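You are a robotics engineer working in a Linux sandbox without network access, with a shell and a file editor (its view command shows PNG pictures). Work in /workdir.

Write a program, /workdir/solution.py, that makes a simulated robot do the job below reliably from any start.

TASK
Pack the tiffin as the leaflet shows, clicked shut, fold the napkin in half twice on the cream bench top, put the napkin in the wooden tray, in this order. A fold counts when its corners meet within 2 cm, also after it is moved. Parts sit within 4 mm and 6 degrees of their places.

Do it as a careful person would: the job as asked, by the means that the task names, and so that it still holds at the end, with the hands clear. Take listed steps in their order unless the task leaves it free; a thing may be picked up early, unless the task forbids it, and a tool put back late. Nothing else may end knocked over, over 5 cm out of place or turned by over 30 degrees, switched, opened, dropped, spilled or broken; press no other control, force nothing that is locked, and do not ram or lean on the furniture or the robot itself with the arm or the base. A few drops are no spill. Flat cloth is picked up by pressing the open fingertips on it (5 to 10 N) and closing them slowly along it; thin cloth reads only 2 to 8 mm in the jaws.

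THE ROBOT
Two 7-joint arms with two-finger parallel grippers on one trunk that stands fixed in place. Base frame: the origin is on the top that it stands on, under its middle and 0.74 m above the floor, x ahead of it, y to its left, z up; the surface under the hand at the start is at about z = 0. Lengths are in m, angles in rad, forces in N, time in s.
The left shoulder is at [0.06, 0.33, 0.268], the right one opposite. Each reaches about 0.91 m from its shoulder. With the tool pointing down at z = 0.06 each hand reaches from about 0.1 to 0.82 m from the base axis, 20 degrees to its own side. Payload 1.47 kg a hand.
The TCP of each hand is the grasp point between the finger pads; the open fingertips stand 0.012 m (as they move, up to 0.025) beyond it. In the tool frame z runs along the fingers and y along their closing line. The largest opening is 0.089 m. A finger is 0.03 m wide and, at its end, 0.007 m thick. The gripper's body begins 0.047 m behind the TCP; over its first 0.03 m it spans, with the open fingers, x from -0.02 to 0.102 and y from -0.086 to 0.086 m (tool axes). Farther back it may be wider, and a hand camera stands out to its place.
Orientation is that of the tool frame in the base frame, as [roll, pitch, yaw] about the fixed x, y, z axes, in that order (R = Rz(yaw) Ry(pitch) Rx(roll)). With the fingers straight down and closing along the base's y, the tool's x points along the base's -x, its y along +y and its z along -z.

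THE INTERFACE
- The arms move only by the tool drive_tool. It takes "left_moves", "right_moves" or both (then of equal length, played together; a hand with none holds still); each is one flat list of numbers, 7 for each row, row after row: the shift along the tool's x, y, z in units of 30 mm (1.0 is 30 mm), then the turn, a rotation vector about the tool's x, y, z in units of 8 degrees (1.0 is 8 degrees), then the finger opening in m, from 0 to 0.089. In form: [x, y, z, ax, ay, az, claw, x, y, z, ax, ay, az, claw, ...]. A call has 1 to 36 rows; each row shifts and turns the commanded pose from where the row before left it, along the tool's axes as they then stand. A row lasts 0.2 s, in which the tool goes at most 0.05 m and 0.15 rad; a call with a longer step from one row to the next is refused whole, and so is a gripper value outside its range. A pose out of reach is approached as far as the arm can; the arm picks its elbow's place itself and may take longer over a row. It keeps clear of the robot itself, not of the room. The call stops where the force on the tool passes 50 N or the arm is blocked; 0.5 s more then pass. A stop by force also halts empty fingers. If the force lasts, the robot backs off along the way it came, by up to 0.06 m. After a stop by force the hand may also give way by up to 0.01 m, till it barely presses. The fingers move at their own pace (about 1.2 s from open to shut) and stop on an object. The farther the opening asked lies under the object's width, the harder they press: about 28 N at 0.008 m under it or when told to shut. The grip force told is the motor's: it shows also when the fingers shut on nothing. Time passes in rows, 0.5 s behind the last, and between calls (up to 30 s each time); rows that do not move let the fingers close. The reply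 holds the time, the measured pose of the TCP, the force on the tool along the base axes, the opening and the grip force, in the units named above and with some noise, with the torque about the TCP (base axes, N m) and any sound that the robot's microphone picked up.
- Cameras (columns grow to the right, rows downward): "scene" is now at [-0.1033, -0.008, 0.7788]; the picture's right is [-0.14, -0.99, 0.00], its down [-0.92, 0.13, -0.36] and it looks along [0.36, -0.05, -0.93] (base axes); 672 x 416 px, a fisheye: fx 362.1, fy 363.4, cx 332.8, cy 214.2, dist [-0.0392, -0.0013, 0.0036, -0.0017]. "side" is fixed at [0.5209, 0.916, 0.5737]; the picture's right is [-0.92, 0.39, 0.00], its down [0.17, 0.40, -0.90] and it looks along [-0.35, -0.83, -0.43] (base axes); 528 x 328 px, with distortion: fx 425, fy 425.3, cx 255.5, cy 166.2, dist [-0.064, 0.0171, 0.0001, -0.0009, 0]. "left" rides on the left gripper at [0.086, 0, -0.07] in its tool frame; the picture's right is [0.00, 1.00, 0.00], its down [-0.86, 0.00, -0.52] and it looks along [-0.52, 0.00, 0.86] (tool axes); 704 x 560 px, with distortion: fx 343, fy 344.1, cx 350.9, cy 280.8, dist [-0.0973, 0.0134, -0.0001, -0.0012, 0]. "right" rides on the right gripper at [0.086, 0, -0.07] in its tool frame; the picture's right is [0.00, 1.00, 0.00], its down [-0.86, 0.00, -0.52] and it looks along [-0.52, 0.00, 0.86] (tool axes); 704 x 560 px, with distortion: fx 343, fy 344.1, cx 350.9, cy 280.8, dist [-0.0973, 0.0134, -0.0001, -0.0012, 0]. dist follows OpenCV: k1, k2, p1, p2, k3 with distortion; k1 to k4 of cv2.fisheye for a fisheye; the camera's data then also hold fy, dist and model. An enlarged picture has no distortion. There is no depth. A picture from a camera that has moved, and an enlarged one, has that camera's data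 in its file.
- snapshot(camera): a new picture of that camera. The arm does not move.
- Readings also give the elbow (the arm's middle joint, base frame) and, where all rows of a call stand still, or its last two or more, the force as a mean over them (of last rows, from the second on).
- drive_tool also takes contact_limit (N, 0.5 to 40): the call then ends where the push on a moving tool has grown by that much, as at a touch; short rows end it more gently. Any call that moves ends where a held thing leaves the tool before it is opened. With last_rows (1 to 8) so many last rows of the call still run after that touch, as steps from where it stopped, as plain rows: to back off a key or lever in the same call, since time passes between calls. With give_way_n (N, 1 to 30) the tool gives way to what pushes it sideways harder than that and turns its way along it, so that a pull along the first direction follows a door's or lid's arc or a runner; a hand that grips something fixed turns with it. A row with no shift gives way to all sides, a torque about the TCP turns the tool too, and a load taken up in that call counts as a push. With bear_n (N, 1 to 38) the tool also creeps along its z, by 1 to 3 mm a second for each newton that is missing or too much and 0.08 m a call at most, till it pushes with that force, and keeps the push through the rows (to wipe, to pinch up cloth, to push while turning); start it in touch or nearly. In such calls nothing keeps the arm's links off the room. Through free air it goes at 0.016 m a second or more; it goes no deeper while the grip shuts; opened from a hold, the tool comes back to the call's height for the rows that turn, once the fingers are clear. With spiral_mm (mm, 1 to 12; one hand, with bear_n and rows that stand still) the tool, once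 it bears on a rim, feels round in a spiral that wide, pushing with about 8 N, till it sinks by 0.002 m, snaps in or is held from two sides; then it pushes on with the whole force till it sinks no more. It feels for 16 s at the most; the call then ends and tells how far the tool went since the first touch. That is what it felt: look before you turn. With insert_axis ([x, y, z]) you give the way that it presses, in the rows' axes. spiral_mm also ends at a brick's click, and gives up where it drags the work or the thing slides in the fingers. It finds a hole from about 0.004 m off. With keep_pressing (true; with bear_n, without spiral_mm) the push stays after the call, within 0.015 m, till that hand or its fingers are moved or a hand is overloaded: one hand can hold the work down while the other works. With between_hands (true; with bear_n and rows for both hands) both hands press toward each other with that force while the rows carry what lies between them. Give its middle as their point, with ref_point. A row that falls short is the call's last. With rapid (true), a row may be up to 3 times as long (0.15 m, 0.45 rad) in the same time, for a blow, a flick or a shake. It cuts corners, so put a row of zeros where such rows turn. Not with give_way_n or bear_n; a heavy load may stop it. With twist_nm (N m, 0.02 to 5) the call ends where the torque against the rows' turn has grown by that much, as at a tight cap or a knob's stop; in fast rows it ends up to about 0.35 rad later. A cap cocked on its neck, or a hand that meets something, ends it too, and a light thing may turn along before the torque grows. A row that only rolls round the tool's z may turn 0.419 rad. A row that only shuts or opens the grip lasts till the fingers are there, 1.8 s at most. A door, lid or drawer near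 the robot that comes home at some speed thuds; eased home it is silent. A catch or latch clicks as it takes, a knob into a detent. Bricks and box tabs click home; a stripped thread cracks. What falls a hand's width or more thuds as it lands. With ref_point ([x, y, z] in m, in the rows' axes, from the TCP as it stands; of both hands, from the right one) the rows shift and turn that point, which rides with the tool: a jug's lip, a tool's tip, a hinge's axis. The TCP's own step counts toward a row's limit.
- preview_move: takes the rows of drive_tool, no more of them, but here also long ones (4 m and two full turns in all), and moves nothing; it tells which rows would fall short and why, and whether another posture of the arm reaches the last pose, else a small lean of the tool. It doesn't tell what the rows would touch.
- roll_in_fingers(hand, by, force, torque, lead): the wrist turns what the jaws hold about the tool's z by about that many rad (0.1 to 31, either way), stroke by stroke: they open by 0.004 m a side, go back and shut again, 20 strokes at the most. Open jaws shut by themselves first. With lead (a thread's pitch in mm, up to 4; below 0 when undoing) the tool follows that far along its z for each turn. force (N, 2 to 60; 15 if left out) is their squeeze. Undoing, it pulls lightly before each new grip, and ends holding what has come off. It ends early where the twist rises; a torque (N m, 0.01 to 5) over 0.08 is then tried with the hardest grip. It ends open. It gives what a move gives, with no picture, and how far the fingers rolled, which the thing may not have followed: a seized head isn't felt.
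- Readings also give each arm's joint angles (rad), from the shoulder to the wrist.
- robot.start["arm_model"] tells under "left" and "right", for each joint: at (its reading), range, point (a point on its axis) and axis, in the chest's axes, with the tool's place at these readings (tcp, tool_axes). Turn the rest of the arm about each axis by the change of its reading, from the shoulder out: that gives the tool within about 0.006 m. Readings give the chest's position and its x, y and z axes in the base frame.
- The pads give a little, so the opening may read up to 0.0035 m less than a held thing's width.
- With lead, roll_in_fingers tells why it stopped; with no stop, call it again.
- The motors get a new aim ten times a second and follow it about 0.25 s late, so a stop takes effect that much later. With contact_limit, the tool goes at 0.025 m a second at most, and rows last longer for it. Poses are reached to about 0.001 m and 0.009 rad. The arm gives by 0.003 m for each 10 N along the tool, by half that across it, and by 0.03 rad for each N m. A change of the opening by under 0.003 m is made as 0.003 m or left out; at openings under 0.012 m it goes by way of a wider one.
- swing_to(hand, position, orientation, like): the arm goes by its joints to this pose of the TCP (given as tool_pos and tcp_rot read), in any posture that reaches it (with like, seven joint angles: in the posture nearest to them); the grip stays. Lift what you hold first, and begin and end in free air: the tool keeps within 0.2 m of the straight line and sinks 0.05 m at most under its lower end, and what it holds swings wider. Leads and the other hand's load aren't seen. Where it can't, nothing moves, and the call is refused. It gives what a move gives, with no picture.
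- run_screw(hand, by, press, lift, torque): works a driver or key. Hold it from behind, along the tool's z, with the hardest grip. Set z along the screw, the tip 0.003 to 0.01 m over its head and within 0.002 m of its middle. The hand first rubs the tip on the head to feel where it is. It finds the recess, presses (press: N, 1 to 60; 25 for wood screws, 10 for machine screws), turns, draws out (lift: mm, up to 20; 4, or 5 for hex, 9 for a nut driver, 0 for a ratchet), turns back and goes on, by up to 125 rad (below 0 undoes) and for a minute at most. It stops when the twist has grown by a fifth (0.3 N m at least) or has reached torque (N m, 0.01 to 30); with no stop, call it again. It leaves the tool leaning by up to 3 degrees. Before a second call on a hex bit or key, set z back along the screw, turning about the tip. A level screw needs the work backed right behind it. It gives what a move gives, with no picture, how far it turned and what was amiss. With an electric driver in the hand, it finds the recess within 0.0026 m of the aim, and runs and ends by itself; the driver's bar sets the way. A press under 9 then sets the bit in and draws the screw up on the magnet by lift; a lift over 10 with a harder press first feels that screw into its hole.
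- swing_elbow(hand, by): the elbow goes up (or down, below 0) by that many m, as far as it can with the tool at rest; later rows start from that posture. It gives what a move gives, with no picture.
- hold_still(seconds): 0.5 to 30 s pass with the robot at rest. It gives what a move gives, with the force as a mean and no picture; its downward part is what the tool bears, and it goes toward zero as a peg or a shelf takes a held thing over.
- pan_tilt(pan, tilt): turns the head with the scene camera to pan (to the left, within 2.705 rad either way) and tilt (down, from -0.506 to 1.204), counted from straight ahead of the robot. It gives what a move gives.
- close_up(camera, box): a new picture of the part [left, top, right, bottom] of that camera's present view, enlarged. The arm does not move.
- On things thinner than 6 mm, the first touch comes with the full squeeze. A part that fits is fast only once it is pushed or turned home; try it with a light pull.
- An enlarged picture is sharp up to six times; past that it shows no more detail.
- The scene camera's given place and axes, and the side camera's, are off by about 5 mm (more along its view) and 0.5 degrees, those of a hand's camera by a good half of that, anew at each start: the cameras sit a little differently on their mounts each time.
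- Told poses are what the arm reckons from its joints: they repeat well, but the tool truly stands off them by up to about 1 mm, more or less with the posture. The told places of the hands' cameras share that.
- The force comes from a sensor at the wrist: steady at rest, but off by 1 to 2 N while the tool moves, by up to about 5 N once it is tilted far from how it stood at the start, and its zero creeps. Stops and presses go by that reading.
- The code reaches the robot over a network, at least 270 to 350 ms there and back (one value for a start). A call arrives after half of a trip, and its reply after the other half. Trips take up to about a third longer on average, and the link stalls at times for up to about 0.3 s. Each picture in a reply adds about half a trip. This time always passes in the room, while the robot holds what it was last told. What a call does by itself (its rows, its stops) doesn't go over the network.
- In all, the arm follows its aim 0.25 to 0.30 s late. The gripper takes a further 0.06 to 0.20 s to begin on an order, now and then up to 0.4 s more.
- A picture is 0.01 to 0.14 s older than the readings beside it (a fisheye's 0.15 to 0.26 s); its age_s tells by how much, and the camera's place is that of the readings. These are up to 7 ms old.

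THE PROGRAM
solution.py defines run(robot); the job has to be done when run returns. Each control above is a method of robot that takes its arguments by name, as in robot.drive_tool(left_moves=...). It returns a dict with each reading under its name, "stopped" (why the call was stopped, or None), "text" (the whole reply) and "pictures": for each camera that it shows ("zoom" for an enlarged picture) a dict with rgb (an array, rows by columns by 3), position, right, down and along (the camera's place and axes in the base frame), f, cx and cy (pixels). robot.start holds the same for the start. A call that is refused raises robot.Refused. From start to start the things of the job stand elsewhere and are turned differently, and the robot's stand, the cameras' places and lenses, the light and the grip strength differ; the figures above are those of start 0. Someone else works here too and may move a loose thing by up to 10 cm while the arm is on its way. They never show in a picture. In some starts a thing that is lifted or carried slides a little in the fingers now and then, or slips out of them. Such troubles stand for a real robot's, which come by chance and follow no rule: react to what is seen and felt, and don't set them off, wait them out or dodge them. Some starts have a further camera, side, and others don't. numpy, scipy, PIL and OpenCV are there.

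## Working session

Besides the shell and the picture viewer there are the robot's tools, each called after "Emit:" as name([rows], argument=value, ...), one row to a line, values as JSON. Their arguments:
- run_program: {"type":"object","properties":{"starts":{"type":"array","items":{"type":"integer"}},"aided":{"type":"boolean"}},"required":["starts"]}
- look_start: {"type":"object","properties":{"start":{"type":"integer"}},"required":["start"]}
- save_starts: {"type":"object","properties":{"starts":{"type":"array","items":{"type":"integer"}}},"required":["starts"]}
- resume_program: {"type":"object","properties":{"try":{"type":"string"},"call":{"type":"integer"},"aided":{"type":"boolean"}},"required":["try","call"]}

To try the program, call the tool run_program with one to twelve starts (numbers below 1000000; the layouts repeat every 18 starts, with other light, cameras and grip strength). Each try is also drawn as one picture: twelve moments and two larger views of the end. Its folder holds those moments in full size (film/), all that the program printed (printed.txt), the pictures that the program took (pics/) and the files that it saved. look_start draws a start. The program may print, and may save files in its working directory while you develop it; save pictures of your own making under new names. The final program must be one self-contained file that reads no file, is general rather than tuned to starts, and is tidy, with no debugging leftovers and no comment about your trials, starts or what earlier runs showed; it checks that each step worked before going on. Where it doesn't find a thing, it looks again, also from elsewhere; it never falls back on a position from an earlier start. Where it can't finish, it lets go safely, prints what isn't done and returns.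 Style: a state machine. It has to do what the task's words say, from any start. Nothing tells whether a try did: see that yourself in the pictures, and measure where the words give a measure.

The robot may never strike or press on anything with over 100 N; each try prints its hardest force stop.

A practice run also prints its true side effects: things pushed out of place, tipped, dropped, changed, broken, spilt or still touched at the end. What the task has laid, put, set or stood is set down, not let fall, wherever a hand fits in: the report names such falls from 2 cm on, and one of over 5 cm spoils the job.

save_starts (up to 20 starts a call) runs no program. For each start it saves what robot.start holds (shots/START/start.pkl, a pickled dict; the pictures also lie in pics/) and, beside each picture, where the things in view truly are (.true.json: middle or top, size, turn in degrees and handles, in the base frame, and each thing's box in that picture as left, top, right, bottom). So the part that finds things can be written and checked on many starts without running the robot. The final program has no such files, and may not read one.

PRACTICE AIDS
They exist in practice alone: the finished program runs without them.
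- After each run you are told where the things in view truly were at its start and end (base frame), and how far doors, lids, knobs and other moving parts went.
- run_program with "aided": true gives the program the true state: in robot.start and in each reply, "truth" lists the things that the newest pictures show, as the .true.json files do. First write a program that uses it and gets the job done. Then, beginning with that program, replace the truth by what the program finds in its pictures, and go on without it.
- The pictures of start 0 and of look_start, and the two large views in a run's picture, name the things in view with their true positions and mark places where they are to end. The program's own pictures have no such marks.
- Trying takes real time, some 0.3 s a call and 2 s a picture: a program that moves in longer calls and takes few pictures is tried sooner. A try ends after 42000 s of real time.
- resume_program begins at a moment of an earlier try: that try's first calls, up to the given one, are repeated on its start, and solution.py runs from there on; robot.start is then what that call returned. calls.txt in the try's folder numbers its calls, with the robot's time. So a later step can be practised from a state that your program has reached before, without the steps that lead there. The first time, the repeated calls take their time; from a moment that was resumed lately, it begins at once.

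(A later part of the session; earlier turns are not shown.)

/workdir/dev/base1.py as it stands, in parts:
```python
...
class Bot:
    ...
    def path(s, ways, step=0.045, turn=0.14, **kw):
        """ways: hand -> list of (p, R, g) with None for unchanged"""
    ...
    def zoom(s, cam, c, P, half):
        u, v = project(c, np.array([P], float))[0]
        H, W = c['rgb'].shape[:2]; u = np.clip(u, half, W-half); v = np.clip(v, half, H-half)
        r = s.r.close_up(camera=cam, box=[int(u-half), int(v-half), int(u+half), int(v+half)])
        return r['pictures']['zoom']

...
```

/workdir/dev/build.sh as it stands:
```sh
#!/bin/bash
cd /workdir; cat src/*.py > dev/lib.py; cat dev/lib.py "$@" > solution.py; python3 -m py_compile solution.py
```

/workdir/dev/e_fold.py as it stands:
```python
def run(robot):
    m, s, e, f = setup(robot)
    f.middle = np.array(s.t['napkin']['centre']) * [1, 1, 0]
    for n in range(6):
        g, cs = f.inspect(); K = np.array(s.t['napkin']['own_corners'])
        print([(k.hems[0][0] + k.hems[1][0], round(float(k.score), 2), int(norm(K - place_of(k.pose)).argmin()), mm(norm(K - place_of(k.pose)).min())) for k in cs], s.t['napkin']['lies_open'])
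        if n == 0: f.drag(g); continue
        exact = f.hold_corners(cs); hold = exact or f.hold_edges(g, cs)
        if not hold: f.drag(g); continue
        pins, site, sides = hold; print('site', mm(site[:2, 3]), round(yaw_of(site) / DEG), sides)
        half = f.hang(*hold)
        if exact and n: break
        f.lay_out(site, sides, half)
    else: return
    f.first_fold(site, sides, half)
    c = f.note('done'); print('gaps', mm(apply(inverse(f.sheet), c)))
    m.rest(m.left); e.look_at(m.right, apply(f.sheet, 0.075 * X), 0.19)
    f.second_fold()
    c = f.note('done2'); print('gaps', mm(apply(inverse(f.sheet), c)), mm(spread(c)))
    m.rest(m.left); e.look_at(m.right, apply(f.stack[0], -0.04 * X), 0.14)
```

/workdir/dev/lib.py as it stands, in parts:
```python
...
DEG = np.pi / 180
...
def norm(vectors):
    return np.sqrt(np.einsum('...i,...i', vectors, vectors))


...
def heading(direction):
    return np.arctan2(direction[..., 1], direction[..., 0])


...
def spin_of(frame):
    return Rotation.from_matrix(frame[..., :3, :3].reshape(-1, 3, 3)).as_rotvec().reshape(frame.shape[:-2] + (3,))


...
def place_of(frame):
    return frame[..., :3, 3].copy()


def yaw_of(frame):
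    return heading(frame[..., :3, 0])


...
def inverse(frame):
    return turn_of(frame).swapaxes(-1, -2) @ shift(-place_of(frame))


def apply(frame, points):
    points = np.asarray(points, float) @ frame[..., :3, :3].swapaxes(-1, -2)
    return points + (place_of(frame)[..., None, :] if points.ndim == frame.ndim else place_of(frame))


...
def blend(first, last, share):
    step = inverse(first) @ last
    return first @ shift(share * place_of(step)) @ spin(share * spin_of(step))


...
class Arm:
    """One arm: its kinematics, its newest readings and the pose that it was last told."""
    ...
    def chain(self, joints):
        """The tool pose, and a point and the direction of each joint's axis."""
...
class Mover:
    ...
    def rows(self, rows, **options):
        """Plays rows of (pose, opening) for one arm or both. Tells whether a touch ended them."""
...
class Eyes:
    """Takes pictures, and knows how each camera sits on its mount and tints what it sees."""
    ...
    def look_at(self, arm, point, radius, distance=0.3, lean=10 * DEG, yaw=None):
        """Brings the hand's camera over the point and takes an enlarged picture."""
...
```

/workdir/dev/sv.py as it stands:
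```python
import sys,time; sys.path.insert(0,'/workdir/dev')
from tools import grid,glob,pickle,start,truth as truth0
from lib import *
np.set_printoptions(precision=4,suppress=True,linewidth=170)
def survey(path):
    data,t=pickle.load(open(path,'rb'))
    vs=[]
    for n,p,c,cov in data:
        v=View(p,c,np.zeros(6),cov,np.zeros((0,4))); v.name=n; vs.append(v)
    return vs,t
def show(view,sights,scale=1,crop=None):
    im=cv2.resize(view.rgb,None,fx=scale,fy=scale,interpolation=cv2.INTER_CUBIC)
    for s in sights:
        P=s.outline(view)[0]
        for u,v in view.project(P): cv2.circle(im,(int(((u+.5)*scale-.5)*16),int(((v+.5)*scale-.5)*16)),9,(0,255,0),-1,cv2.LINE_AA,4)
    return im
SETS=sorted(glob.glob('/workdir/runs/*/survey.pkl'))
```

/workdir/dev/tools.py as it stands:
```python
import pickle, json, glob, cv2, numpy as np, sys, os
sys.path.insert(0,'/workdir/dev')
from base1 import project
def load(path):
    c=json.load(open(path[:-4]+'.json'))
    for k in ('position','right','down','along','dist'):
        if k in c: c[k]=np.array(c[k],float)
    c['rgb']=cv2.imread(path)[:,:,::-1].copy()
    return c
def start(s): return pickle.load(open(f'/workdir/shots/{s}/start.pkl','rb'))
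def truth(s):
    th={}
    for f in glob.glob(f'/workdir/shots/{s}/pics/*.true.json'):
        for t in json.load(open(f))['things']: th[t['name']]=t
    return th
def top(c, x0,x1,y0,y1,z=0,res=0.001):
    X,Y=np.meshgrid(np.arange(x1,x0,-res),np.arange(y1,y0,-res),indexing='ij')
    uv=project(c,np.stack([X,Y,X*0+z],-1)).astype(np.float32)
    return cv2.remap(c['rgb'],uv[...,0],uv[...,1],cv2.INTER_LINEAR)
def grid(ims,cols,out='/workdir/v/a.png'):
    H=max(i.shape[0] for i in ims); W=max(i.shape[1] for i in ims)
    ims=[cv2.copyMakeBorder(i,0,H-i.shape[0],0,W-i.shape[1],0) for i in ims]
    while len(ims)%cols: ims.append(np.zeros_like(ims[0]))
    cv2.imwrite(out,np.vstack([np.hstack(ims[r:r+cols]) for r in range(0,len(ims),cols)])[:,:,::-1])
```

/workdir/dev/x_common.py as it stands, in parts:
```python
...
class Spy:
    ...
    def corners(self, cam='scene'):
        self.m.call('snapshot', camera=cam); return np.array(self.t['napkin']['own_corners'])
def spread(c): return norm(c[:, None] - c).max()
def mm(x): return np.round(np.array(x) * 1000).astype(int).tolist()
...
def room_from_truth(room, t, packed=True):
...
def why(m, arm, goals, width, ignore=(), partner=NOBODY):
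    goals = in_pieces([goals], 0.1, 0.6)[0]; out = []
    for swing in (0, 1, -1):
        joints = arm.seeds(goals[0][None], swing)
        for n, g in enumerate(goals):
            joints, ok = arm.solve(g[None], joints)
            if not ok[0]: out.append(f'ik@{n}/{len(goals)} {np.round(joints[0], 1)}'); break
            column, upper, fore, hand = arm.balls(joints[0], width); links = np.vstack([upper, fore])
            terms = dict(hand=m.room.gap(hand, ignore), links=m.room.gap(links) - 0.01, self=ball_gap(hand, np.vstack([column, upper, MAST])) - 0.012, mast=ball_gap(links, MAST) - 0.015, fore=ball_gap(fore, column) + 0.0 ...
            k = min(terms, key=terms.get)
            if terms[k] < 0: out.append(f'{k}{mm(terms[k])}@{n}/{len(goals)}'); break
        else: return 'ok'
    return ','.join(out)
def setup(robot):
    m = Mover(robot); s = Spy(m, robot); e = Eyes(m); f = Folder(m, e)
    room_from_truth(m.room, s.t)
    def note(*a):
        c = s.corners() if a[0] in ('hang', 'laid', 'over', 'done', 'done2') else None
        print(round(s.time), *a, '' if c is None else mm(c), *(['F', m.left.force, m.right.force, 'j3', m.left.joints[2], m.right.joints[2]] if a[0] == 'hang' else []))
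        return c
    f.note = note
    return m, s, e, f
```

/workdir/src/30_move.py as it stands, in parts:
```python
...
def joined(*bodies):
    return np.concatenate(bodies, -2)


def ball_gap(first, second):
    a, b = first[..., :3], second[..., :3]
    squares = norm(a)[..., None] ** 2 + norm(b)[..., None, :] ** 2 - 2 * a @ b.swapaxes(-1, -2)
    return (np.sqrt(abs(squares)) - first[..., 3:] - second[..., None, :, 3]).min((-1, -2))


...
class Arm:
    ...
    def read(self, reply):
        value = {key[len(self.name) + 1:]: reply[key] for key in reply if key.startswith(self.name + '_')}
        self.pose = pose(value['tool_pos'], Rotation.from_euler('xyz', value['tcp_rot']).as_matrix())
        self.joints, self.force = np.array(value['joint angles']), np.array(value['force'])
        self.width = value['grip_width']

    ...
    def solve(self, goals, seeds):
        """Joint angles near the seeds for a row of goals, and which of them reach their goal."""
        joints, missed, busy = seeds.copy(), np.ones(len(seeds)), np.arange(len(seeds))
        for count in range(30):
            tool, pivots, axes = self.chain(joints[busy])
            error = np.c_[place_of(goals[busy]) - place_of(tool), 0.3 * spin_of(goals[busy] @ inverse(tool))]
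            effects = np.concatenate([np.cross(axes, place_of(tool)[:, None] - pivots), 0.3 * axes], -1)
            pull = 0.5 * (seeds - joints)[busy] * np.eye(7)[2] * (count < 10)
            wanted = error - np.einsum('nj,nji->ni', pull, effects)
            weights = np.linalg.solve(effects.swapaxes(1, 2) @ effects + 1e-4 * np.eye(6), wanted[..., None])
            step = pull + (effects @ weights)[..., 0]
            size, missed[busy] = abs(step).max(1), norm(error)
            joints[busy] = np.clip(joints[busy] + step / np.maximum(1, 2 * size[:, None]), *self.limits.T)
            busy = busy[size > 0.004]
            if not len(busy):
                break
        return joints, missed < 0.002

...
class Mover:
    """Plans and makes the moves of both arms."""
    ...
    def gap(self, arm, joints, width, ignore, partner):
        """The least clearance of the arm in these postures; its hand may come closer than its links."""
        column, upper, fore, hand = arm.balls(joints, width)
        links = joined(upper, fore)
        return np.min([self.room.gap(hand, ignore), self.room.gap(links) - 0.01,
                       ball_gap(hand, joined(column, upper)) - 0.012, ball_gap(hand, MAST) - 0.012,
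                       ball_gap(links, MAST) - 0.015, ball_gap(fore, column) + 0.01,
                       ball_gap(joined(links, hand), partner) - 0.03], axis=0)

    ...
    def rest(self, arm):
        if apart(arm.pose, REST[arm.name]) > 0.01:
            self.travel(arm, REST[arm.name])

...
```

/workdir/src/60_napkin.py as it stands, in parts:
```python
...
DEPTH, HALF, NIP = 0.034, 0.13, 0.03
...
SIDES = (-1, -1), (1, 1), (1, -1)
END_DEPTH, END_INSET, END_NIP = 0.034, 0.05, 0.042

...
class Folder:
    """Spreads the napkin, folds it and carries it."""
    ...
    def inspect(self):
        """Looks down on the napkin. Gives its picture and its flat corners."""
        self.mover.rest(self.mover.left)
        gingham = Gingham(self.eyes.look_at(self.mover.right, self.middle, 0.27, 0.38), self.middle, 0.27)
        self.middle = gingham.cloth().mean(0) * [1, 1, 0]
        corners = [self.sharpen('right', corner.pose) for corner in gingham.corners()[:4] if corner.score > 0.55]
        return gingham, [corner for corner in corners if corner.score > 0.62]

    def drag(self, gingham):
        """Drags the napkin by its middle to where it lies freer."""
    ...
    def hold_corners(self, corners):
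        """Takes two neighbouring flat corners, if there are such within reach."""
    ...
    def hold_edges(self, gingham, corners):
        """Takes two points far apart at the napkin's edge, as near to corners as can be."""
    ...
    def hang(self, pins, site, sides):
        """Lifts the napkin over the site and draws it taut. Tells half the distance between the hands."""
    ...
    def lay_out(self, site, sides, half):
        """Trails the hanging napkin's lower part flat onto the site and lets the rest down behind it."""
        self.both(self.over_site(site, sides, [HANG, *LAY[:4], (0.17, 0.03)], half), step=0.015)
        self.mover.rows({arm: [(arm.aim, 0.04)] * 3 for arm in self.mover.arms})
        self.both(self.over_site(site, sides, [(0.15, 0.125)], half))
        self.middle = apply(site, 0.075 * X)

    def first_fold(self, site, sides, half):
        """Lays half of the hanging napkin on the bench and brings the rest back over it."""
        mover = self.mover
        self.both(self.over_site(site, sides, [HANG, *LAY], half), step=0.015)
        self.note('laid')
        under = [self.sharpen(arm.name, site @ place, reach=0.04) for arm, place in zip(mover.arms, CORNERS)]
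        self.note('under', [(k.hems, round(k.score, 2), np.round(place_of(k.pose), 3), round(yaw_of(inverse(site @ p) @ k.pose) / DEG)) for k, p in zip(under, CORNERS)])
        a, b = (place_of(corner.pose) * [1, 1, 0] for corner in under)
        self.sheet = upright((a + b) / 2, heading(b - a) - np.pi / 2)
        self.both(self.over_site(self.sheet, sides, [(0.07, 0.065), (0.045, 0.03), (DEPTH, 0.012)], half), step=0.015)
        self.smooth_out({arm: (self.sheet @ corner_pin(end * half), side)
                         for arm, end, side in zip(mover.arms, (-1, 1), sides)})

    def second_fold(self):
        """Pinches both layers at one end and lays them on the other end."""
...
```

Emit:
run_program(starts=[5], aided=true)

```text
start 5: the program ran to its end; ended at 334 s after 87 calls; force stops 9, the hardest at 58 N; side effects: none; picture: runs/021_start5/film.png
truly, at the start (base frame, m): tiffin carrier middle [0.271, 0.188, 0.077], turned -104.0 degrees; yellow tin middle [0.459, 0.515, 0.029], turned -94.0 degrees; green tin middle [0.451, 0.395, 0.029], turned -94.0 degrees; red tin middle [0.343, 0.523, 0.029], turned -94.0 degrees; pickle pot middle [0.255, 0.566, 0.022], turned -94.0 degrees; steel cover middle [0.334, 0.403, 0.022], turned -94.0 degrees; tiffin spoon middle [0.204, 0.568, 0.066], turned -94.0 degrees; salt pot middle [0.251, 0.502, 0.027], turned -94.0 degrees; pickle lid middle [0.246, 0.44, 0.016], turned 86.0 degrees; carrying handle middle [0.153, 0.507, 0.014], turned 143.0 degrees; salt lid middle [0.242, 0.372, 0.016], turned 86.0 degrees; napkin middle [0.356, 0.021, 0.014], its own corners [[0.338, -0.031, 0.001], [0.256, 0.022, 0.03], [0.314, 0.165, 0.01], [0.506, -0.016, 0.003]], 42% lying open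; cream bench top top [0.332, 0.125, 0.0], turned 90.0 degrees; napkin tray top [0.326, -0.224, 0.005], turned -88.0 degrees; leaflet middle [0.615, 0.078, 0.133], turned -91.0 degrees; red tape gun middle [0.241, 0.939, 0.029], turned 10.0 degrees
truly, at the end (base frame, m): tiffin carrier middle [0.271, 0.188, 0.077], turned -104.0 degrees; yellow tin middle [0.459, 0.515, 0.029], turned -94.0 degrees; green tin middle [0.451, 0.395, 0.029], turned -94.0 degrees; red tin middle [0.343, 0.523, 0.029], turned -94.0 degrees; pickle pot middle [0.255, 0.566, 0.022], turned -94.0 degrees; steel cover middle [0.334, 0.403, 0.022], turned -94.0 degrees; tiffin spoon middle [0.204, 0.568, 0.066], turned -94.0 degrees; salt pot middle [0.251, 0.502, 0.027], turned -94.0 degrees; pickle lid middle [0.246, 0.44, 0.016], turned 86.0 degrees; carrying handle middle [0.153, 0.507, 0.014], turned 143.0 degrees; salt lid middle [0.242, 0.372, 0.016], turned 86.0 degrees; napkin middle [0.356, 0.021, 0.014], its own corners [[0.338, -0.031, 0.001], [0.256, 0.022, 0.03], [0.314, 0.165, 0.01], [0.506, -0.016, 0.003]], 42% lying open; cream bench top top [0.332, 0.125, 0.0], turned 90.0 degrees; napkin tray top [0.326, -0.224, 0.005], turned -88.0 degrees; wooden tray middle [0.326, -0.224, 0.011], turned -88.0 degrees; yellow chopping board middle [0.34, 0.463, 0.023], turned -94.0 degrees
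(-1, -1) 112 apart 142 gap 5 55 57 (stopped in row 31 (right hand): the force | 
(1, 1) 98 apart 143 gap 6 57 55 (stopped in row 29 (left hand): the force  | 
(1, -1) 65 apart 99 gap -14 57 57 (out of reach) | 
x a move fell short (out of reach)
(-1, -1) 83 apart 139 gap 4 55 57 (stopped in row 32 (right hand): the force | 
(1, 1) 150 apart 143 gap 1 57 55 (out of reach) | 
x a move fell short (out of reach)
(1, -1) 109 apart 100 gap -14 57 57 (out of reach) | 
x a move fell short (out of reach)
(-1, -1) 116 apart 144 gap 5 55 57 (stopped in row 29 (left hand): the force  | 
(1, 1) 66 apart 139 gap 3 57 55 (stopped in row 31 (right hand): the force | 
(1, -1) 83 apart 100 gap -15 57 57 (out of reach) | 
x a move fell short (out of reach)
(-1, -1) 62 apart 139 gap 4 55 57 (stopped in row 32 (right hand): the force | 
(1, 1) 110 apart 142 gap 3 57 55 (stopped in row 29 (right hand): the force | 
(1, -1) 92 apart 100 gap -15 57 57 (out of reach) | 
x a move fell short (out of reach)
(-1, -1) 75 apart 140 gap 3 55 57 (stopped in row 32 (left hand): the force  | 
(1, 1) 140 apart 151 gap 1 57 55 (out of reach) | 
x a move fell short (out of reach)
x a pose is out of reach
(-1, -1) 84 apart 139 gap 4 55 57 (stopped in row 31 (left hand): the force  | 
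swing [-0.823 -1.057  0.663  2.595  0.567  1.508 -2.067] [-0.74  -1.007  0.618  2.604  0.518  1.464 -2.005]
[-0.75  -0.542  0.711  2.366  0.366  1.226 -1.814] [-0.946 -0.641  0.85   2.351  0.49   1.286 -1.923]
[-0.717 -0.372  1.044  2.483  0.414  0.896 -1.543] [-0.934 -0.565  1.223  2.459  0.648  1.    -1.721]
[-1.028 -1.208  0.748  2.572  0.691  1.642 -2.222] [-0.693 -0.983  0.59   2.608  0.49   1.445 -1.972]
[-0.694 -0.519  0.668  2.368  0.334  1.214 -1.785] [-0.88  -0.599  0.808  2.356  0.445  1.26  -1.881]
[-0.845 -1.072  0.674  2.592  0.581  1.521 -2.083] [-0.682 -0.976  0.585  2.609  0.485  1.438 -1.965]
```

```bash
cd /workdir
cat > dev/t9.py <<'EOF'
from sv import *
R=Arm('right',start(5))
J=np.array([[-0.74,-1.007,0.618,2.604,0.518,1.464,-2.005],[-0.946,-0.641,0.85,2.351,0.49,1.286,-1.923],[-0.934,-0.565,1.223,2.459,0.648,1.,-1.721],[-0.693,-0.983,0.59,2.608,0.49,1.445,-1.972],[-0.88,-0.599,0.808,2.356,0.445,1.26,-1.881]])
for a,b in zip(J,J[1:]):
    A,B=R.chain(a)[0],R.chain(b)[0]; j=a.copy()
    for sh in np.linspace(0,1,21)[1:]:
        g=blend(A,B,sh)
        for k in range(3):
            tool,p,ax=R.chain(j); e=np.r_[place_of(g)-place_of(tool),spin_of(g@inverse(tool))]
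            E=np.c_[np.cross(ax,place_of(tool)-p),ax]; j=j+np.linalg.pinv(E.T)@e
    print(np.round(j,2),b, np.round(R.chain(a)[1][3],3), np.round(R.chain(b)[1][3],3),np.round(R.chain(j)[1][3],3))
EOF
cd dev && python3 t9.py
```

```text
[-0.95 -0.64  0.85  2.35  0.49  1.29 -1.93] [-0.946 -0.641  0.85   2.351  0.49   1.286 -1.923] [-0.085 -0.156  0.461] [ 0.006 -0.187  0.524] [ 0.006 -0.186  0.523]
[-0.94 -0.57  1.23  2.46  0.65  1.   -1.73] [-0.934 -0.565  1.223  2.459  0.648  1.    -1.721] [ 0.006 -0.187  0.524] [ 0.015 -0.187  0.525] [ 0.015 -0.185  0.524]
[-0.69 -0.98  0.59  2.61  0.49  1.44 -1.97] [-0.693 -0.983  0.59   2.608  0.49   1.445 -1.972] [ 0.015 -0.187  0.525] [-0.09  -0.167  0.467] [-0.091 -0.169  0.468]
[-0.89 -0.61  0.82  2.36  0.45  1.26 -1.89] [-0.88  -0.599  0.808  2.356  0.445  1.26  -1.881] [-0.09  -0.167  0.467] [ 0.003 -0.201  0.531] [ 0.004 -0.199  0.529]
```

```bash
cd /workdir && python3 - <<'EOF'
import re
p='src/30_move.py'; t=open(p).read()
t=t.replace("for count in range(30):","for _ in range(30):")
t=t.replace("""            pull = 0.5 * (seeds - joints)[busy] * np.eye(7)[2] * (count < 10)
            wanted = error - np.einsum('nj,nji->ni', pull, effects)
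            weights = np.linalg.solve(effects.swapaxes(1, 2) @ effects + 1e-4 * np.eye(6), wanted[..., None])
            step = pull + (effects @ weights)[..., 0]
""","""            weights = np.linalg.solve(effects.swapaxes(1, 2) @ effects + 1e-4 * np.eye(6), error[..., None])
            step = (effects @ weights)[..., 0]
""")
t=t.replace("ball_gap(joined(links, hand), partner) - 0.03]","ball_gap(joined(links, hand), partner) - 0.016]")
open(p,'w').write(t)
p='src/60_napkin.py'; t=open(p).read()
t=t.replace("END_DEPTH, END_INSET, END_NIP = 0.034, 0.05, 0.042","END_DEPTH, END_INSET, END_NIP = 0.034, 0.062, 0.042")
t=t.replace("""(DEPTH, 0.012)], half), step=0.015)
""","""(DEPTH, 0.012)], half), step=0.015)
        self.note('back')
""")
open(p,'w').write(t)
p='dev/x_common.py'; t=open(p).read()
t=t.replace("partner) - 0.03)","partner) - 0.016)")
i=t.index('def setup')
t=t[:i]+'''def setup(robot):
    m = Mover(robot); s = Spy(m, robot); e = Eyes(m); f = Folder(m, e)
    room_from_truth(m.room, s.t)
    def note(*a):
        c = s.corners() if a[0] in ('hang', 'under', 'back', 'over', 'done', 'done2') else None
        if a[0] == 'hang':
            c = [apply(inverse(arm.pose), c[norm(c - place_of(arm.pose)).argmin()]) for arm in m.arms]
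        elif c is not None: c = apply(inverse(f.sheet), c)
        print(round(s.time), *a, '' if c is None else mm(c))
        return c
    f.note = note
    return m, s, e, f
'''
open(p,'w').write(t)
p='src/60_napkin.py'; t=open(p).read()
t=t.replace("        self.note('laid')\n","")
old=[l for l in t.splitlines(True) if "self.note('under'" in l][0]
t=t.replace(old,"")
t=t.replace("""heading(b - a) - np.pi / 2)
""","""heading(b - a) - np.pi / 2)
        self.note('under', [(k.hems[0][0] + k.hems[1][0], round(float(k.score), 2)) for k in under], mm(norm(a - b)), mm(apply(inverse(site), (a + b) / 2)))
""")
open(p,'w').write(t)
open('dev/e_fold.py','w').write('''def run(robot):
    m, s, e, f = setup(robot)
    f.middle = np.array(s.t['napkin']['centre']) * [1, 1, 0]
    laid = False
    for n in range(7):
        g, cs = f.inspect(); K = np.array(s.t['napkin']['own_corners'])
        print([(k.hems[0][0] + k.hems[1][0], round(float(k.score), 2), int(norm(K - place_of(k.pose)).argmin()), mm(norm(K - place_of(k.pose)).min())) for k in cs], s.t['napkin']['lies_open'])
        if n == 0: f.drag(g); continue
        exact = f.hold_corners(cs); hold = exact or f.hold_edges(g, cs)
        if not hold: f.drag(g); continue
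        pins, site, sides = hold; print('site', mm(site[:2, 3]), round(yaw_of(site) / DEG), sides)
        half = f.hang(*hold)
        if exact and laid: break
        f.lay_out(site, sides, half); laid = True
    else: return
    f.first_fold(site, sides, half)
    c = f.note('done')
    m.rest(m.left); e.look_at(m.right, apply(f.sheet, 0.075 * X), 0.19)
    f.second_fold()
    c = f.note('done2'); print('spread', mm(spread(c)))
    m.rest(m.left); e.look_at(m.right, apply(f.stack[0], -0.04 * X), 0.14)
''')
EOF
dev/build.sh dev/x_common.py dev/e_fold.py; cat dev/t8.py | head -20; cat dev/mont.py
```

```text
from sv import *
exec(open('x_common.py').read())
class Rb: pass
class Stop(Exception): pass
for fn in SETS:
    s=int(fn.split('start')[1].split('/')[0])%18
    vs,t=survey(fn); c=np.array(t['napkin']['centre']); v=vs[0] if c[1]<-0.1 else vs[3]; v.white=bench_colour(v)
    rb=Rb(); rb.start=start(s); m=Mover(rb); C=room_from_truth(m.room,t); f=Folder(m,None); t0=time.time()
    g=Gingham(v,c,0.2); cs=[k for k in g.corners() if k.score>0.62]
    ph=f.plan_hang
    def spy(pins,merits):
        r=ph(pins,merits); K=np.array(t['napkin']['own_corners'])
        print(s,pins.shape[1],'none' if r is None else (mm(place_of(pins[:,r[0]])[:,:2]),mm(K[2:,:2]),mm(r[1][:2,3]),round(yaw_of(r[1])/DEG),r[2]),round(time.time()-t0,1))
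    f.plan_hang=spy
    f.hold_corners(cs); f.hold_edges(g,cs)
import sys,cv2,numpy as np,glob
# usage: mont.py out cols size [rot] files...
out=sys.argv[1]; cols=int(sys.argv[2]); size=int(sys.argv[3]); fs=sys.argv[4:]
rot=False
if fs[0]=='rot': rot=True; fs=fs[1:]
ims=[]
for f in fs:
    i=cv2.imread(f)
    if rot: i=i[::-1,::-1].copy()
    k=size/max(i.shape[:2]); i=cv2.resize(i,None,fx=k,fy=k,interpolation=cv2.INTER_AREA if k<1 else cv2.INTER_CUBIC)
    cv2.putText(i,f.split('/')[-1][:-4],(3,14),0,0.5,(0,255,0),1)
    ims.append(i)
H=max(i.shape[0] for i in ims); W=max(i.shape[1] for i in ims)
ims=[cv2.copyMakeBorder(i,0,H-i.shape[0],0,W-i.shape[1],0) for i in ims]
while len(ims)%cols: ims.append(np.zeros_like(ims[0]))
cv2.imwrite(out,np.vstack([np.hstack(ims[r:r+cols]) for r in range(0,len(ims),cols)]))
```

Emit:
run_program(starts=[0,1,2,5,17,10], aided=true)

```text
start 0: the program crashed; ended at 93 s after 32 calls; force stops 0; side effects: napkin is still touched; picture: runs/022_start0/film.png
truly, at the start (base frame, m): tiffin carrier middle [0.337, -0.1, 0.077], turned -47.0 degrees; yellow tin middle [0.459, 0.267, 0.029], turned -85.0 degrees; green tin middle [0.467, 0.115, 0.029], turned -90.0 degrees; red tin middle [0.35, 0.235, 0.029], turned -90.0 degrees; pickle pot middle [0.26, 0.272, 0.022], turned -90.0 degrees; steel cover middle [0.35, 0.115, 0.022], turned -90.0 degrees; tiffin spoon middle [0.209, 0.27, 0.066], turned -90.0 degrees; salt pot middle [0.26, 0.208, 0.027], turned -90.0 degrees; pickle lid middle [0.26, 0.145, 0.016], turned 90.0 degrees; carrying handle middle [0.113, 0.155, 0.007], turned -118.0 degrees; salt lid middle [0.26, 0.077, 0.016], turned 90.0 degrees; napkin middle [0.356, -0.279, 0.014], its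 own corners [[0.338, -0.331, 0.001], [0.257, -0.278, 0.03], [0.316, -0.133, 0.001], [0.498, -0.3, 0.0]], 40% lying open; cream bench top top [0.332, -0.175, 0.0], turned 90.0 degrees; napkin tray top [0.311, -0.555, 0.005], turned -101.0 degrees; leaflet middle [0.589, -0.278, 0.133], turned -95.0 degrees; yellow chopping board middle [0.352, 0.175, 0.023], turned -90.0 degrees
truly, at the end (base frame, m): tiffin carrier middle [0.337, -0.1, 0.077], turned -47.0 degrees; yellow tin middle [0.459, 0.267, 0.029], turned -85.0 degrees; green tin middle [0.467, 0.115, 0.029], turned -90.0 degrees; red tin middle [0.35, 0.235, 0.029], turned -90.0 degrees; pickle pot middle [0.26, 0.272, 0.022], turned -90.0 degrees; steel cover middle [0.35, 0.115, 0.022], turned -90.0 degrees; tiffin spoon middle [0.209, 0.27, 0.066], turned -90.0 degrees; salt pot middle [0.26, 0.208, 0.027], turned -90.0 degrees; pickle lid middle [0.26, 0.145, 0.016], turned 90.0 degrees; carrying handle middle [0.113, 0.155, 0.007], turned -118.0 degrees; salt lid middle [0.26, 0.077, 0.016], turned 90.0 degrees; napkin middle [0.297, -0.355, 0.011], its own corners [[0.263, -0.361, 0.001], [0.171, -0.338, 0.017], [0.378, -0.221, 0.001], [0.436, -0.38, 0.003]], 37% lying open; cream bench top top [0.332, -0.175, 0.0], turned 90.0 degrees; napkin tray top [0.311, -0.555, 0.005], turned -101.0 degrees; leaflet middle [0.589, -0.278, 0.133], turned -95.0 degrees; wooden tray middle [0.311, -0.555, 0.011], turned -101.0 degrees
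[('ww', 0.87, 2, 7), ('ww', 0.75, 3, 10)] 0.4
36 drag right [-0.08 -0.08  0.  ] 
[('ww', 0.88, 2, 4)] 0.33
65 drag right [ 0.02 -0.    0.  ] 
[('ww', 0.88, 2, 6)] 0.38
90 edge right [ 0.405 -0.362  0.   ] 0.0013 
Traceback (most recent call last):
  File "solution.py", line 1228, in run
    exact = f.hold_corners(cs); hold = exact or f.hold_edges(g, cs)
                                                ~~~~~~~~~~~~^^^^^^^
  File "solution.py", line 1114, in hold_edges
    self.mover.travel(arm, self.over_pins(pins[:, best], sides, [0.1])[i][0], postures[i])
    ~~~~~~~~~~~~~~~~~^^^^^^^^^^^^^^^^^^^^^^^^^^^^^^^^^^^^^^^^^^^^^^^^^^^^^^^^^^^^^^^^^^^^^
  File "solution.py", line 775, in travel
    raise Setback('there is no clear way for the arm')
<run_path>.Setback: there is no clear way for the arm

start 1: the program crashed; ended at 147 s after 59 calls; force stops 0; side effects: napkin is still touched; picture: runs/022_start1/film.png
truly, at the start (base frame, m): tiffin carrier middle [0.271, 0.029, 0.077], turned -91.0 degrees; yellow tin middle [0.462, 0.327, 0.029], turned -92.0 degrees; green tin middle [0.457, 0.207, 0.029], turned -92.0 degrees; red tin middle [0.345, 0.332, 0.029], turned -92.0 degrees; pickle pot middle [0.257, 0.372, 0.022], turned -92.0 degrees; steel cover middle [0.336, 0.185, 0.022], turned 90.0 degrees; tiffin spoon middle [0.206, 0.372, 0.066], turned -92.0 degrees; salt pot middle [0.254, 0.308, 0.027], turned -92.0 degrees; pickle lid middle [0.251, 0.245, 0.016], turned 88.0 degrees; carrying handle middle [0.156, 0.197, 0.014], turned 128.0 degrees; salt lid middle [0.249, 0.177, 0.016], turned 88.0 degrees; napkin middle [0.356, -0.18, 0.014], its own corners [[0.338, -0.231, 0.001], [0.256, -0.178, 0.03], [0.315, -0.033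, 0.001], [0.505, -0.216, 0.003]], 41% lying open; cream bench top top [0.332, -0.075, 0.0], turned 90.0 degrees; napkin tray top [0.317, -0.454, 0.005], turned -84.0 degrees; leaflet middle [0.603, -0.175, 0.133], turned -87.0 degrees; yellow chopping board middle [0.345, 0.272, 0.023], turned -92.0 degrees
truly, at the end (base frame, m): tiffin carrier middle [0.271, 0.029, 0.077], turned -91.0 degrees; yellow tin middle [0.462, 0.327, 0.029], turned -92.0 degrees; green tin middle [0.457, 0.207, 0.029], turned -92.0 degrees; red tin middle [0.345, 0.332, 0.029], turned -92.0 degrees; pickle pot middle [0.257, 0.372, 0.022], turned -92.0 degrees; steel cover middle [0.336, 0.185, 0.022], turned 90.0 degrees; tiffin spoon middle [0.206, 0.372, 0.066], turned -92.0 degrees; salt pot middle [0.254, 0.308, 0.027], turned -92.0 degrees; pickle lid middle [0.251, 0.245, 0.016], turned 88.0 degrees; carrying handle middle [0.156, 0.197, 0.014], turned 128.0 degrees; salt lid middle [0.249, 0.177, 0.016], turned 88.0 degrees; napkin middle [0.221, -0.249, 0.01], its own corners [[0.25, -0.157, 0.001], [0.07, -0.193, 0.001], [0.287, -0.149, 0.001], [0.345, -0.315, 0.004]], 33% lying open; cream bench top top [0.332, -0.075, 0.0], turned 90.0 degrees; napkin tray top [0.317, -0.454, 0.005], turned -84.0 degrees; wooden tray middle [0.317, -0.454, 0.011], turned -84.0 degrees; leaflet middle [0.603, -0.175, 0.133], turned -87.0 degrees
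[('rw', 0.8, 3, 3), ('ww', 0.78, 2, 3)] 0.41
33 drag right [-0.06 -0.08  0.  ] 
[('ww', 0.8, 2, 4), ('rw', 0.79, 3, 1)] 0.4
66 drag right [-0.02 -0.    0.  ] 
[('rw', 0.8, 3, 1), ('ww', 0.8, 2, 3), ('wr', 0.75, 1, 4)] 0.4
87 edge right [ 0.382 -0.299  0.   ] 0.0023 
102 edge left [ 0.181 -0.199  0.   ] 0.0021 
site [275, -99] -110 (-1, -1)
112 hang False 0.1405 [[-16, -6, 33], [24, -1, 13]]
[('ww', 0.81, 2, 4)] 0.36
143 edge right [ 0.33  -0.309  0.   ] 0.0064 
Traceback (most recent call last):
  File "solution.py", line 1228, in run
    exact = f.hold_corners(cs); hold = exact or f.hold_edges(g, cs)
                                                ~~~~~~~~~~~~^^^^^^^
  File "solution.py", line 1114, in hold_edges
    self.mover.travel(arm, self.over_pins(pins[:, best], sides, [0.1])[i][0], postures[i])
    ~~~~~~~~~~~~~~~~~^^^^^^^^^^^^^^^^^^^^^^^^^^^^^^^^^^^^^^^^^^^^^^^^^^^^^^^^^^^^^^^^^^^^^
  File "solution.py", line 771, in travel
    self.swing(arm, raised(goal, heights[drop]), lasts[drop])
    ~~~~~~~~~~^^^^^^^^^^^^^^^^^^^^^^^^^^^^^^^^^^^^^^^^^^^^^^^
  File "solution.py", line 736, in swing
    reply = self.call('swing_to', hand=arm.name, position=goal[:3, 3].tolist(),
  File "solution.py", line 1175, in spy
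    r = call(control, **kw)
  File "solution.py", line 620, in call
    raise Setback(f'{control} was refused: {refusal}') from None
<run_path>.Setback: swing_to was refused: it found no way there; nothing moved

start 2: the program crashed; ended at 122 s after 49 calls; force stops 0; side effects: napkin is still touched; picture: runs/022_start2/film.png
truly, at the start (base frame, m): tiffin carrier middle [0.328, 0.181, 0.077], turned -31.0 degrees; yellow tin middle [0.467, 0.535, 0.029], turned -90.0 degrees; green tin middle [0.467, 0.415, 0.029], turned -90.0 degrees; red tin middle [0.35, 0.535, 0.029], turned -90.0 degrees; pickle pot middle [0.26, 0.572, 0.022], turned -90.0 degrees; steel cover middle [0.35, 0.415, 0.022], turned -90.0 degrees; tiffin spoon middle [0.209, 0.57, 0.066], turned -90.0 degrees; salt pot middle [0.26, 0.508, 0.027], turned -90.0 degrees; pickle lid middle [0.26, 0.445, 0.016], turned 90.0 degrees; carrying handle middle [0.17, 0.498, 0.015], turned 160.0 degrees; salt lid middle [0.26, 0.377, 0.016], turned 90.0 degrees; napkin middle [0.355, 0.018, 0.015], its own corners [[0.338, -0.031, 0.001], [0.257, 0.022, 0.03], [0.317, 0.166, 0.009], [0.483, -0.006, 0.001]], 41% lying open; cream bench top top [0.332, 0.125, 0.0], turned 90.0 degrees; napkin tray top [0.319, -0.227, 0.005], turned -88.0 degrees; leaflet middle [0.598, 0.008, 0.133], turned -87.0 degrees; red tape gun middle [0.241, 0.939, 0.029], turned 10.0 degrees
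truly, at the end (base frame, m): tiffin carrier middle [0.328, 0.181, 0.077], turned -31.0 degrees; yellow tin middle [0.467, 0.535, 0.029], turned -90.0 degrees; green tin middle [0.467, 0.415, 0.029], turned -90.0 degrees; red tin middle [0.35, 0.535, 0.029], turned -90.0 degrees; pickle pot middle [0.26, 0.572, 0.022], turned -90.0 degrees; steel cover middle [0.35, 0.415, 0.022], turned -90.0 degrees; tiffin spoon middle [0.209, 0.57, 0.066], turned -90.0 degrees; salt pot middle [0.26, 0.508, 0.027], turned -90.0 degrees; pickle lid middle [0.26, 0.445, 0.016], turned 90.0 degrees; carrying handle middle [0.17, 0.498, 0.015], turned 160.0 degrees; salt lid middle [0.26, 0.377, 0.016], turned 90.0 degrees; napkin middle [0.296, -0.032, 0.005], its own corners [[0.455, 0.029, 0.02], [0.181, 0.078, 0.001], [0.134, -0.046, 0.002], [0.429, -0.084, 0.004]], 57% lying open; cream bench top top [0.332, 0.125, 0.0], turned 90.0 degrees; napkin tray top [0.319, -0.227, 0.005], turned -88.0 degrees; leaflet middle [0.598, 0.008, 0.133], turned -87.0 degrees; wooden tray middle [0.319, -0.227, 0.011], turned -88.0 degrees
[('ww', 0.87, 2, 9), ('ww', 0.75, 3, 22)] 0.41
39 drag right [-0.16 -0.08  0.  ] 
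[('rw', 0.87, 3, 5), ('ww', 0.73, 2, 6)] 0.35
60 corner right 0.86 0.002 
76 corner left 0.76 0.0023 
site [305, 83] -100 (1, -1)
91 hang True 0.1346 [[18, 5, 38], [20, -6, 36]]
[('rr', 0.85, 0, 5)] 0.62
122 edge right [0.448 0.028 0.   ] 0.0023 
Traceback (most recent call last):
  File "solution.py", line 1228, in run
    exact = f.hold_corners(cs); hold = exact or f.hold_edges(g, cs)
                                                ~~~~~~~~~~~~^^^^^^^
  File "solution.py", line 1114, in hold_edges
    self.mover.travel(arm, self.over_pins(pins[:, best], sides, [0.1])[i][0], postures[i])
    ~~~~~~~~~~~~~~~~~^^^^^^^^^^^^^^^^^^^^^^^^^^^^^^^^^^^^^^^^^^^^^^^^^^^^^^^^^^^^^^^^^^^^^
  File "solution.py", line 775, in travel
    raise Setback('there is no clear way for the arm')
<run_path>.Setback: there is no clear way for the arm

start 5: the program crashed; ended at 154 s after 55 calls; force stops 0; side effects: none; picture: runs/022_start5/film.png
truly, at the start (base frame, m): tiffin carrier middle [0.271, 0.188, 0.077], turned -104.0 degrees; yellow tin middle [0.459, 0.515, 0.029], turned -94.0 degrees; green tin middle [0.451, 0.395, 0.029], turned -94.0 degrees; red tin middle [0.343, 0.523, 0.029], turned -94.0 degrees; pickle pot middle [0.255, 0.566, 0.022], turned -94.0 degrees; steel cover middle [0.334, 0.403, 0.022], turned -94.0 degrees; tiffin spoon middle [0.204, 0.568, 0.066], turned -94.0 degrees; salt pot middle [0.251, 0.502, 0.027], turned -94.0 degrees; pickle lid middle [0.246, 0.44, 0.016], turned 86.0 degrees; carrying handle middle [0.153, 0.507, 0.014], turned 143.0 degrees; salt lid middle [0.242, 0.372, 0.016], turned 86.0 degrees; napkin middle [0.356, 0.021, 0.014], its own corners [[0.338, -0.031, 0.001], [0.256, 0.022, 0.03],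 [0.314, 0.165, 0.01], [0.506, -0.016, 0.003]], 42% lying open; cream bench top top [0.332, 0.125, 0.0], turned 90.0 degrees; napkin tray top [0.326, -0.224, 0.005], turned -88.0 degrees; leaflet middle [0.615, 0.078, 0.133], turned -91.0 degrees; red tape gun middle [0.241, 0.939, 0.029], turned 10.0 degrees
truly, at the end (base frame, m): tiffin carrier middle [0.271, 0.188, 0.077], turned -104.0 degrees; yellow tin middle [0.459, 0.515, 0.029], turned -94.0 degrees; green tin middle [0.451, 0.395, 0.029], turned -94.0 degrees; red tin middle [0.343, 0.523, 0.029], turned -94.0 degrees; pickle pot middle [0.255, 0.566, 0.022], turned -94.0 degrees; steel cover middle [0.334, 0.403, 0.022], turned -94.0 degrees; tiffin spoon middle [0.204, 0.568, 0.066], turned -94.0 degrees; salt pot middle [0.251, 0.502, 0.027], turned -94.0 degrees; pickle lid middle [0.246, 0.44, 0.016], turned 86.0 degrees; carrying handle middle [0.153, 0.507, 0.014], turned 143.0 degrees; salt lid middle [0.242, 0.372, 0.016], turned 86.0 degrees; napkin middle [0.284, -0.045, 0.004], its own corners [[0.431, -0.095, 0.027], [0.138, -0.084, 0.009], [0.131, 0.053, 0.001], [0.435, 0.031, 0.001]], 54% lying open; cream bench top top [0.332, 0.125, 0.0], turned 90.0 degrees; napkin tray top [0.326, -0.224, 0.005], turned -88.0 degrees; wooden tray middle [0.326, -0.224, 0.011], turned -88.0 degrees; leaflet middle [0.615, 0.078, 0.133], turned -91.0 degrees
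[('ww', 0.88, 2, 8), ('rw', 0.7, 3, 2)] 0.42
38 drag right [-0.16 -0.08  0.  ] 
[('rw', 0.8, 3, 4)] 0.34
59 edge right [ 0.305 -0.074  0.   ] 0.002 
74 edge left [0.175 0.001 0.   ] 0.0096 
site [290, 86] -100 (1, -1)
92 hang True 0.1374 [[10, -5, 57], [19, -8, 33]]
[('rr', 0.87, 0, 3)] 0.53
123 edge right [0.386 0.01  0.   ] 0.0029 
136 edge left [0.138 0.018 0.   ] 0.0023 
site [290, 71] -90 (-1, -1)
143 hang True 0.1334 [[-23, -11, 36], [7, 0, 13]]
Traceback (most recent call last):
  File "solution.py", line 1225, in run
    g, cs = f.inspect(); K = np.array(s.t['napkin']['own_corners'])
            ~~~~~~~~~^^
  File "solution.py", line 1008, in inspect
    self.mover.rest(self.mover.left)
    ~~~~~~~~~~~~~~~^^^^^^^^^^^^^^^^^
  File "solution.py", line 779, in rest
    self.travel(arm, REST[arm.name])
    ~~~~~~~~~~~^^^^^^^^^^^^^^^^^^^^^
  File "solution.py", line 775, in travel
    raise Setback('there is no clear way for the arm')
<run_path>.Setback: there is no clear way for the arm

start 17: the program crashed; ended at 107 s after 37 calls; force stops 0; side effects: none; picture: runs/022_start17/film.png
truly, at the start (base frame, m): tiffin carrier middle [0.309, 0.25, 0.077], turned -102.0 degrees; yellow tin middle [0.417, 0.585, 0.029], turned -90.0 degrees; green tin middle [0.417, 0.465, 0.029], turned -90.0 degrees; red tin middle [0.307, 0.613, 0.029], turned 103.0 degrees; pickle pot middle [0.21, 0.622, 0.022], turned -90.0 degrees; steel cover middle [0.307, 0.505, 0.022], turned -91.0 degrees; tiffin spoon middle [0.159, 0.62, 0.066], turned -90.0 degrees; salt pot middle [0.206, 0.509, 0.027], turned -4.0 degrees; pickle lid middle [0.295, 0.403, 0.016], turned 152.0 degrees; carrying handle middle [0.098, 0.454, 0.012], turned -44.0 degrees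; salt lid middle [0.21, 0.427, 0.016], turned 90.0 degrees; napkin middle [0.306, 0.07, 0.015], its own corners [[0.288, 0.019, 0.001], [0.206, 0.072, 0.03], [0.262, 0.203, 0.031], [0.458, 0.036, 0.003]], 39% lying open; cream bench top top [0.282, 0.175, 0.0], turned 90.0 degrees; napkin tray top [0.264, -0.183, 0.005], turned -85.0 degrees; leaflet middle [0.555, 0.062, 0.133], turned -91.0 degrees; wooden tray middle [0.264, -0.183, 0.011], turned -85.0 degrees
truly, at the end (base frame, m): tiffin carrier middle [0.309, 0.25, 0.077], turned -102.0 degrees; yellow tin middle [0.417, 0.585, 0.029], turned -90.0 degrees; green tin middle [0.417, 0.465, 0.029], turned -90.0 degrees; red tin middle [0.307, 0.613, 0.029], turned 103.0 degrees; pickle pot middle [0.21, 0.622, 0.022], turned -90.0 degrees; steel cover middle [0.307, 0.505, 0.022], turned -91.0 degrees; tiffin spoon middle [0.159, 0.62, 0.066], turned -90.0 degrees; salt pot middle [0.206, 0.509, 0.027], turned -4.0 degrees; pickle lid middle [0.295, 0.403, 0.016], turned 152.0 degrees; carrying handle middle [0.098, 0.454, 0.012], turned -44.0 degrees; salt lid middle [0.21, 0.427, 0.016], turned 90.0 degrees; napkin middle [0.225, -0.039, 0.019], its own corners [[0.182, 0.024, 0.001], [0.1, -0.024, 0.001], [0.2, 0.07, 0.001], [0.406, -0.041, 0.001]], 30% lying open; cream bench top top [0.282, 0.175, 0.0], turned 90.0 degrees; napkin tray top [0.264, -0.183, 0.005], turned -85.0 degrees; leaflet middle [0.555, 0.062, 0.133], turned -91.0 degrees; wooden tray middle [0.264, -0.183, 0.011], turned -85.0 degrees
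[('rw', 0.78, 3, 2), ('rw', 0.72, 2, 32)] 0.39
35 drag right [-0.08 -0.06  0.  ] 
[('rw', 0.85, 3, 4), ('ww', 0.72, 2, 5)] 0.36
67 edge right [ 0.318 -0.044  0.   ] 0.002 
81 edge left [0.154 0.032 0.   ] 0.0036 
site [260, 127] -90 (1, -1)
96 hang False 0.1395 [[25, 13, 43], [17, 15, 44]]
Traceback (most recent call last):
  File "solution.py", line 1225, in run
    g, cs = f.inspect(); K = np.array(s.t['napkin']['own_corners'])
            ~~~~~~~~~^^
  File "solution.py", line 1008, in inspect
    self.mover.rest(self.mover.left)
    ~~~~~~~~~~~~~~~^^^^^^^^^^^^^^^^^
  File "solution.py", line 779, in rest
    self.travel(arm, REST[arm.name])
    ~~~~~~~~~~~^^^^^^^^^^^^^^^^^^^^^
  File "solution.py", line 775, in travel
    raise Setback('there is no clear way for the arm')
<run_path>.Setback: there is no clear way for the arm

start 10: the program crashed; ended at 72 s after 28 calls; force stops 0; side effects: none; picture: runs/022_start10/film.png
truly, at the start (base frame, m): tiffin carrier middle [0.357, 0.013, 0.077], turned -10.0 degrees; yellow tin middle [0.46, 0.382, 0.029], turned 92.0 degrees; green tin middle [0.449, 0.24, 0.029], turned 91.0 degrees; red tin middle [0.348, 0.334, 0.029], turned -89.0 degrees; pickle pot middle [0.258, 0.37, 0.022], turned -89.0 degrees; steel cover middle [0.349, 0.214, 0.022], turned -89.0 degrees; tiffin spoon middle [0.207, 0.368, 0.066], turned -89.0 degrees; salt pot middle [0.258, 0.306, 0.027], turned -89.0 degrees; pickle lid middle [0.259, 0.243, 0.016], turned 91.0 degrees; carrying handle middle [0.129, 0.197, 0.007], turned 31.0 degrees; salt lid middle [0.217, 0.157, 0.016], turned -63.0 degrees; napkin middle [0.356, -0.18, 0.014], its own corners [[0.338, -0.231, 0.001], [0.256, -0.178, 0.03],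 [0.312, -0.038, 0.012], [0.507, -0.213, 0.0]], 41% lying open; cream bench top top [0.332, -0.075, 0.0], turned 90.0 degrees; napkin tray top [0.308, -0.428, 0.005], turned -84.0 degrees; leaflet middle [0.599, -0.186, 0.133], turned -89.0 degrees; yellow chopping board middle [0.351, 0.274, 0.023], turned -89.0 degrees
truly, at the end (base frame, m): tiffin carrier middle [0.357, 0.013, 0.077], turned -10.0 degrees; yellow tin middle [0.46, 0.382, 0.029], turned 92.0 degrees; green tin middle [0.449, 0.24, 0.029], turned 91.0 degrees; red tin middle [0.348, 0.334, 0.029], turned -89.0 degrees; pickle pot middle [0.258, 0.37, 0.022], turned -89.0 degrees; steel cover middle [0.349, 0.214, 0.022], turned -89.0 degrees; tiffin spoon middle [0.207, 0.368, 0.066], turned -89.0 degrees; salt pot middle [0.258, 0.306, 0.027], turned -89.0 degrees; pickle lid middle [0.259, 0.243, 0.016], turned 91.0 degrees; carrying handle middle [0.129, 0.197, 0.007], turned 31.0 degrees; salt lid middle [0.217, 0.157, 0.016], turned -63.0 degrees; napkin middle [0.259, -0.24, 0.015], its own corners [[0.246, -0.237, 0.001], [0.173, -0.191, 0.014], [0.246, -0.141, 0.001], [0.38, -0.287, 0.003]], 28% lying open; cream bench top top [0.332, -0.075, 0.0], turned 90.0 degrees; napkin tray top [0.308, -0.428, 0.005], turned -84.0 degrees; wooden tray middle [0.308, -0.428, 0.011], turned -84.0 degrees; leaflet middle [0.598, -0.186, 0.133], turned -89.0 degrees
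[('rw', 0.75, 3, 2), ('ww', 0.72, 2, 10)] 0.41
36 drag right [-0.08 -0.08  0.  ] 
[('rw', 0.69, 3, 2)] 0.33
65 drag right [-0.02 -0.    0.  ] 
[('ww', 0.71, 2, 3), ('rw', 0.68, 3, 2)] 0.28
Traceback (most recent call last):
  File "solution.py", line 1229, in run
    if not hold: f.drag(g); continue
                 ~~~~~~^^^
  File "solution.py", line 1026, in drag
    arm, best, posture = mover.choose(way, 0.06, merits[which] + 0.01 * np.cos(2 * (yaws - heading(offsets[which]))),
                         ~~~~~~~~~~~~^^^^^^^^^^^^^^^^^^^^^^^^^^^^^^^^^^^^^^^^^^^^^^^^^^^^^^^^^^^^^^^^^^^^^^^^^^^^^^^^
  File "solution.py", line 679, in choose
    which, best = divmod(best_of(gaps, merits + np.minimum(gaps, 0.015) + busy, complaint), gaps.shape[1])
                         ~~~~~~~^^^^^^^^^^^^^^^^^^^^^^^^^^^^^^^^^^^^^^^^^^^^^^^^^^^^^^^^^^
  File "solution.py", line 482, in best_of
    raise Setback(complaint)
<run_path>.Setback: the napkin is out of reach
```

```bash
cd /workdir && cat > dev/big.py <<'EOF'
# montage of the wide hand-camera zooms of a run, redrawn from above: big.py run starts...
import sys; sys.path.insert(0,'/workdir/dev')
from tools import *
run=sys.argv[1]; cols=int(sys.argv[2]); rows=[]
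for s in sys.argv[3:]:
    t=truth(int(s)%18); by=t['cream bench top']['top'][1]; bx=t['cream bench top']['top'][0]-0.332; ims=[]
    for f in sorted(glob.glob(f'/workdir/runs/{run}_start{s}/pics/*zoom.png')):
        c=load(f)
        if c['rgb'].shape[0]/c['f']*c['position'][2]>0.33:
            im=top(c,0.04+bx,0.56+bx,by-0.38,by+0.1,res=0.002); cv2.putText(im,s+':'+f.split('/')[-1][:3],(3,14),0,0.5,(0,255,0),1); ims.append(im)
    rows+=ims
grid(rows,cols)
EOF
python3 dev/big.py 022 6 0 1 2 5 17 10
```

```text
(no output)
```

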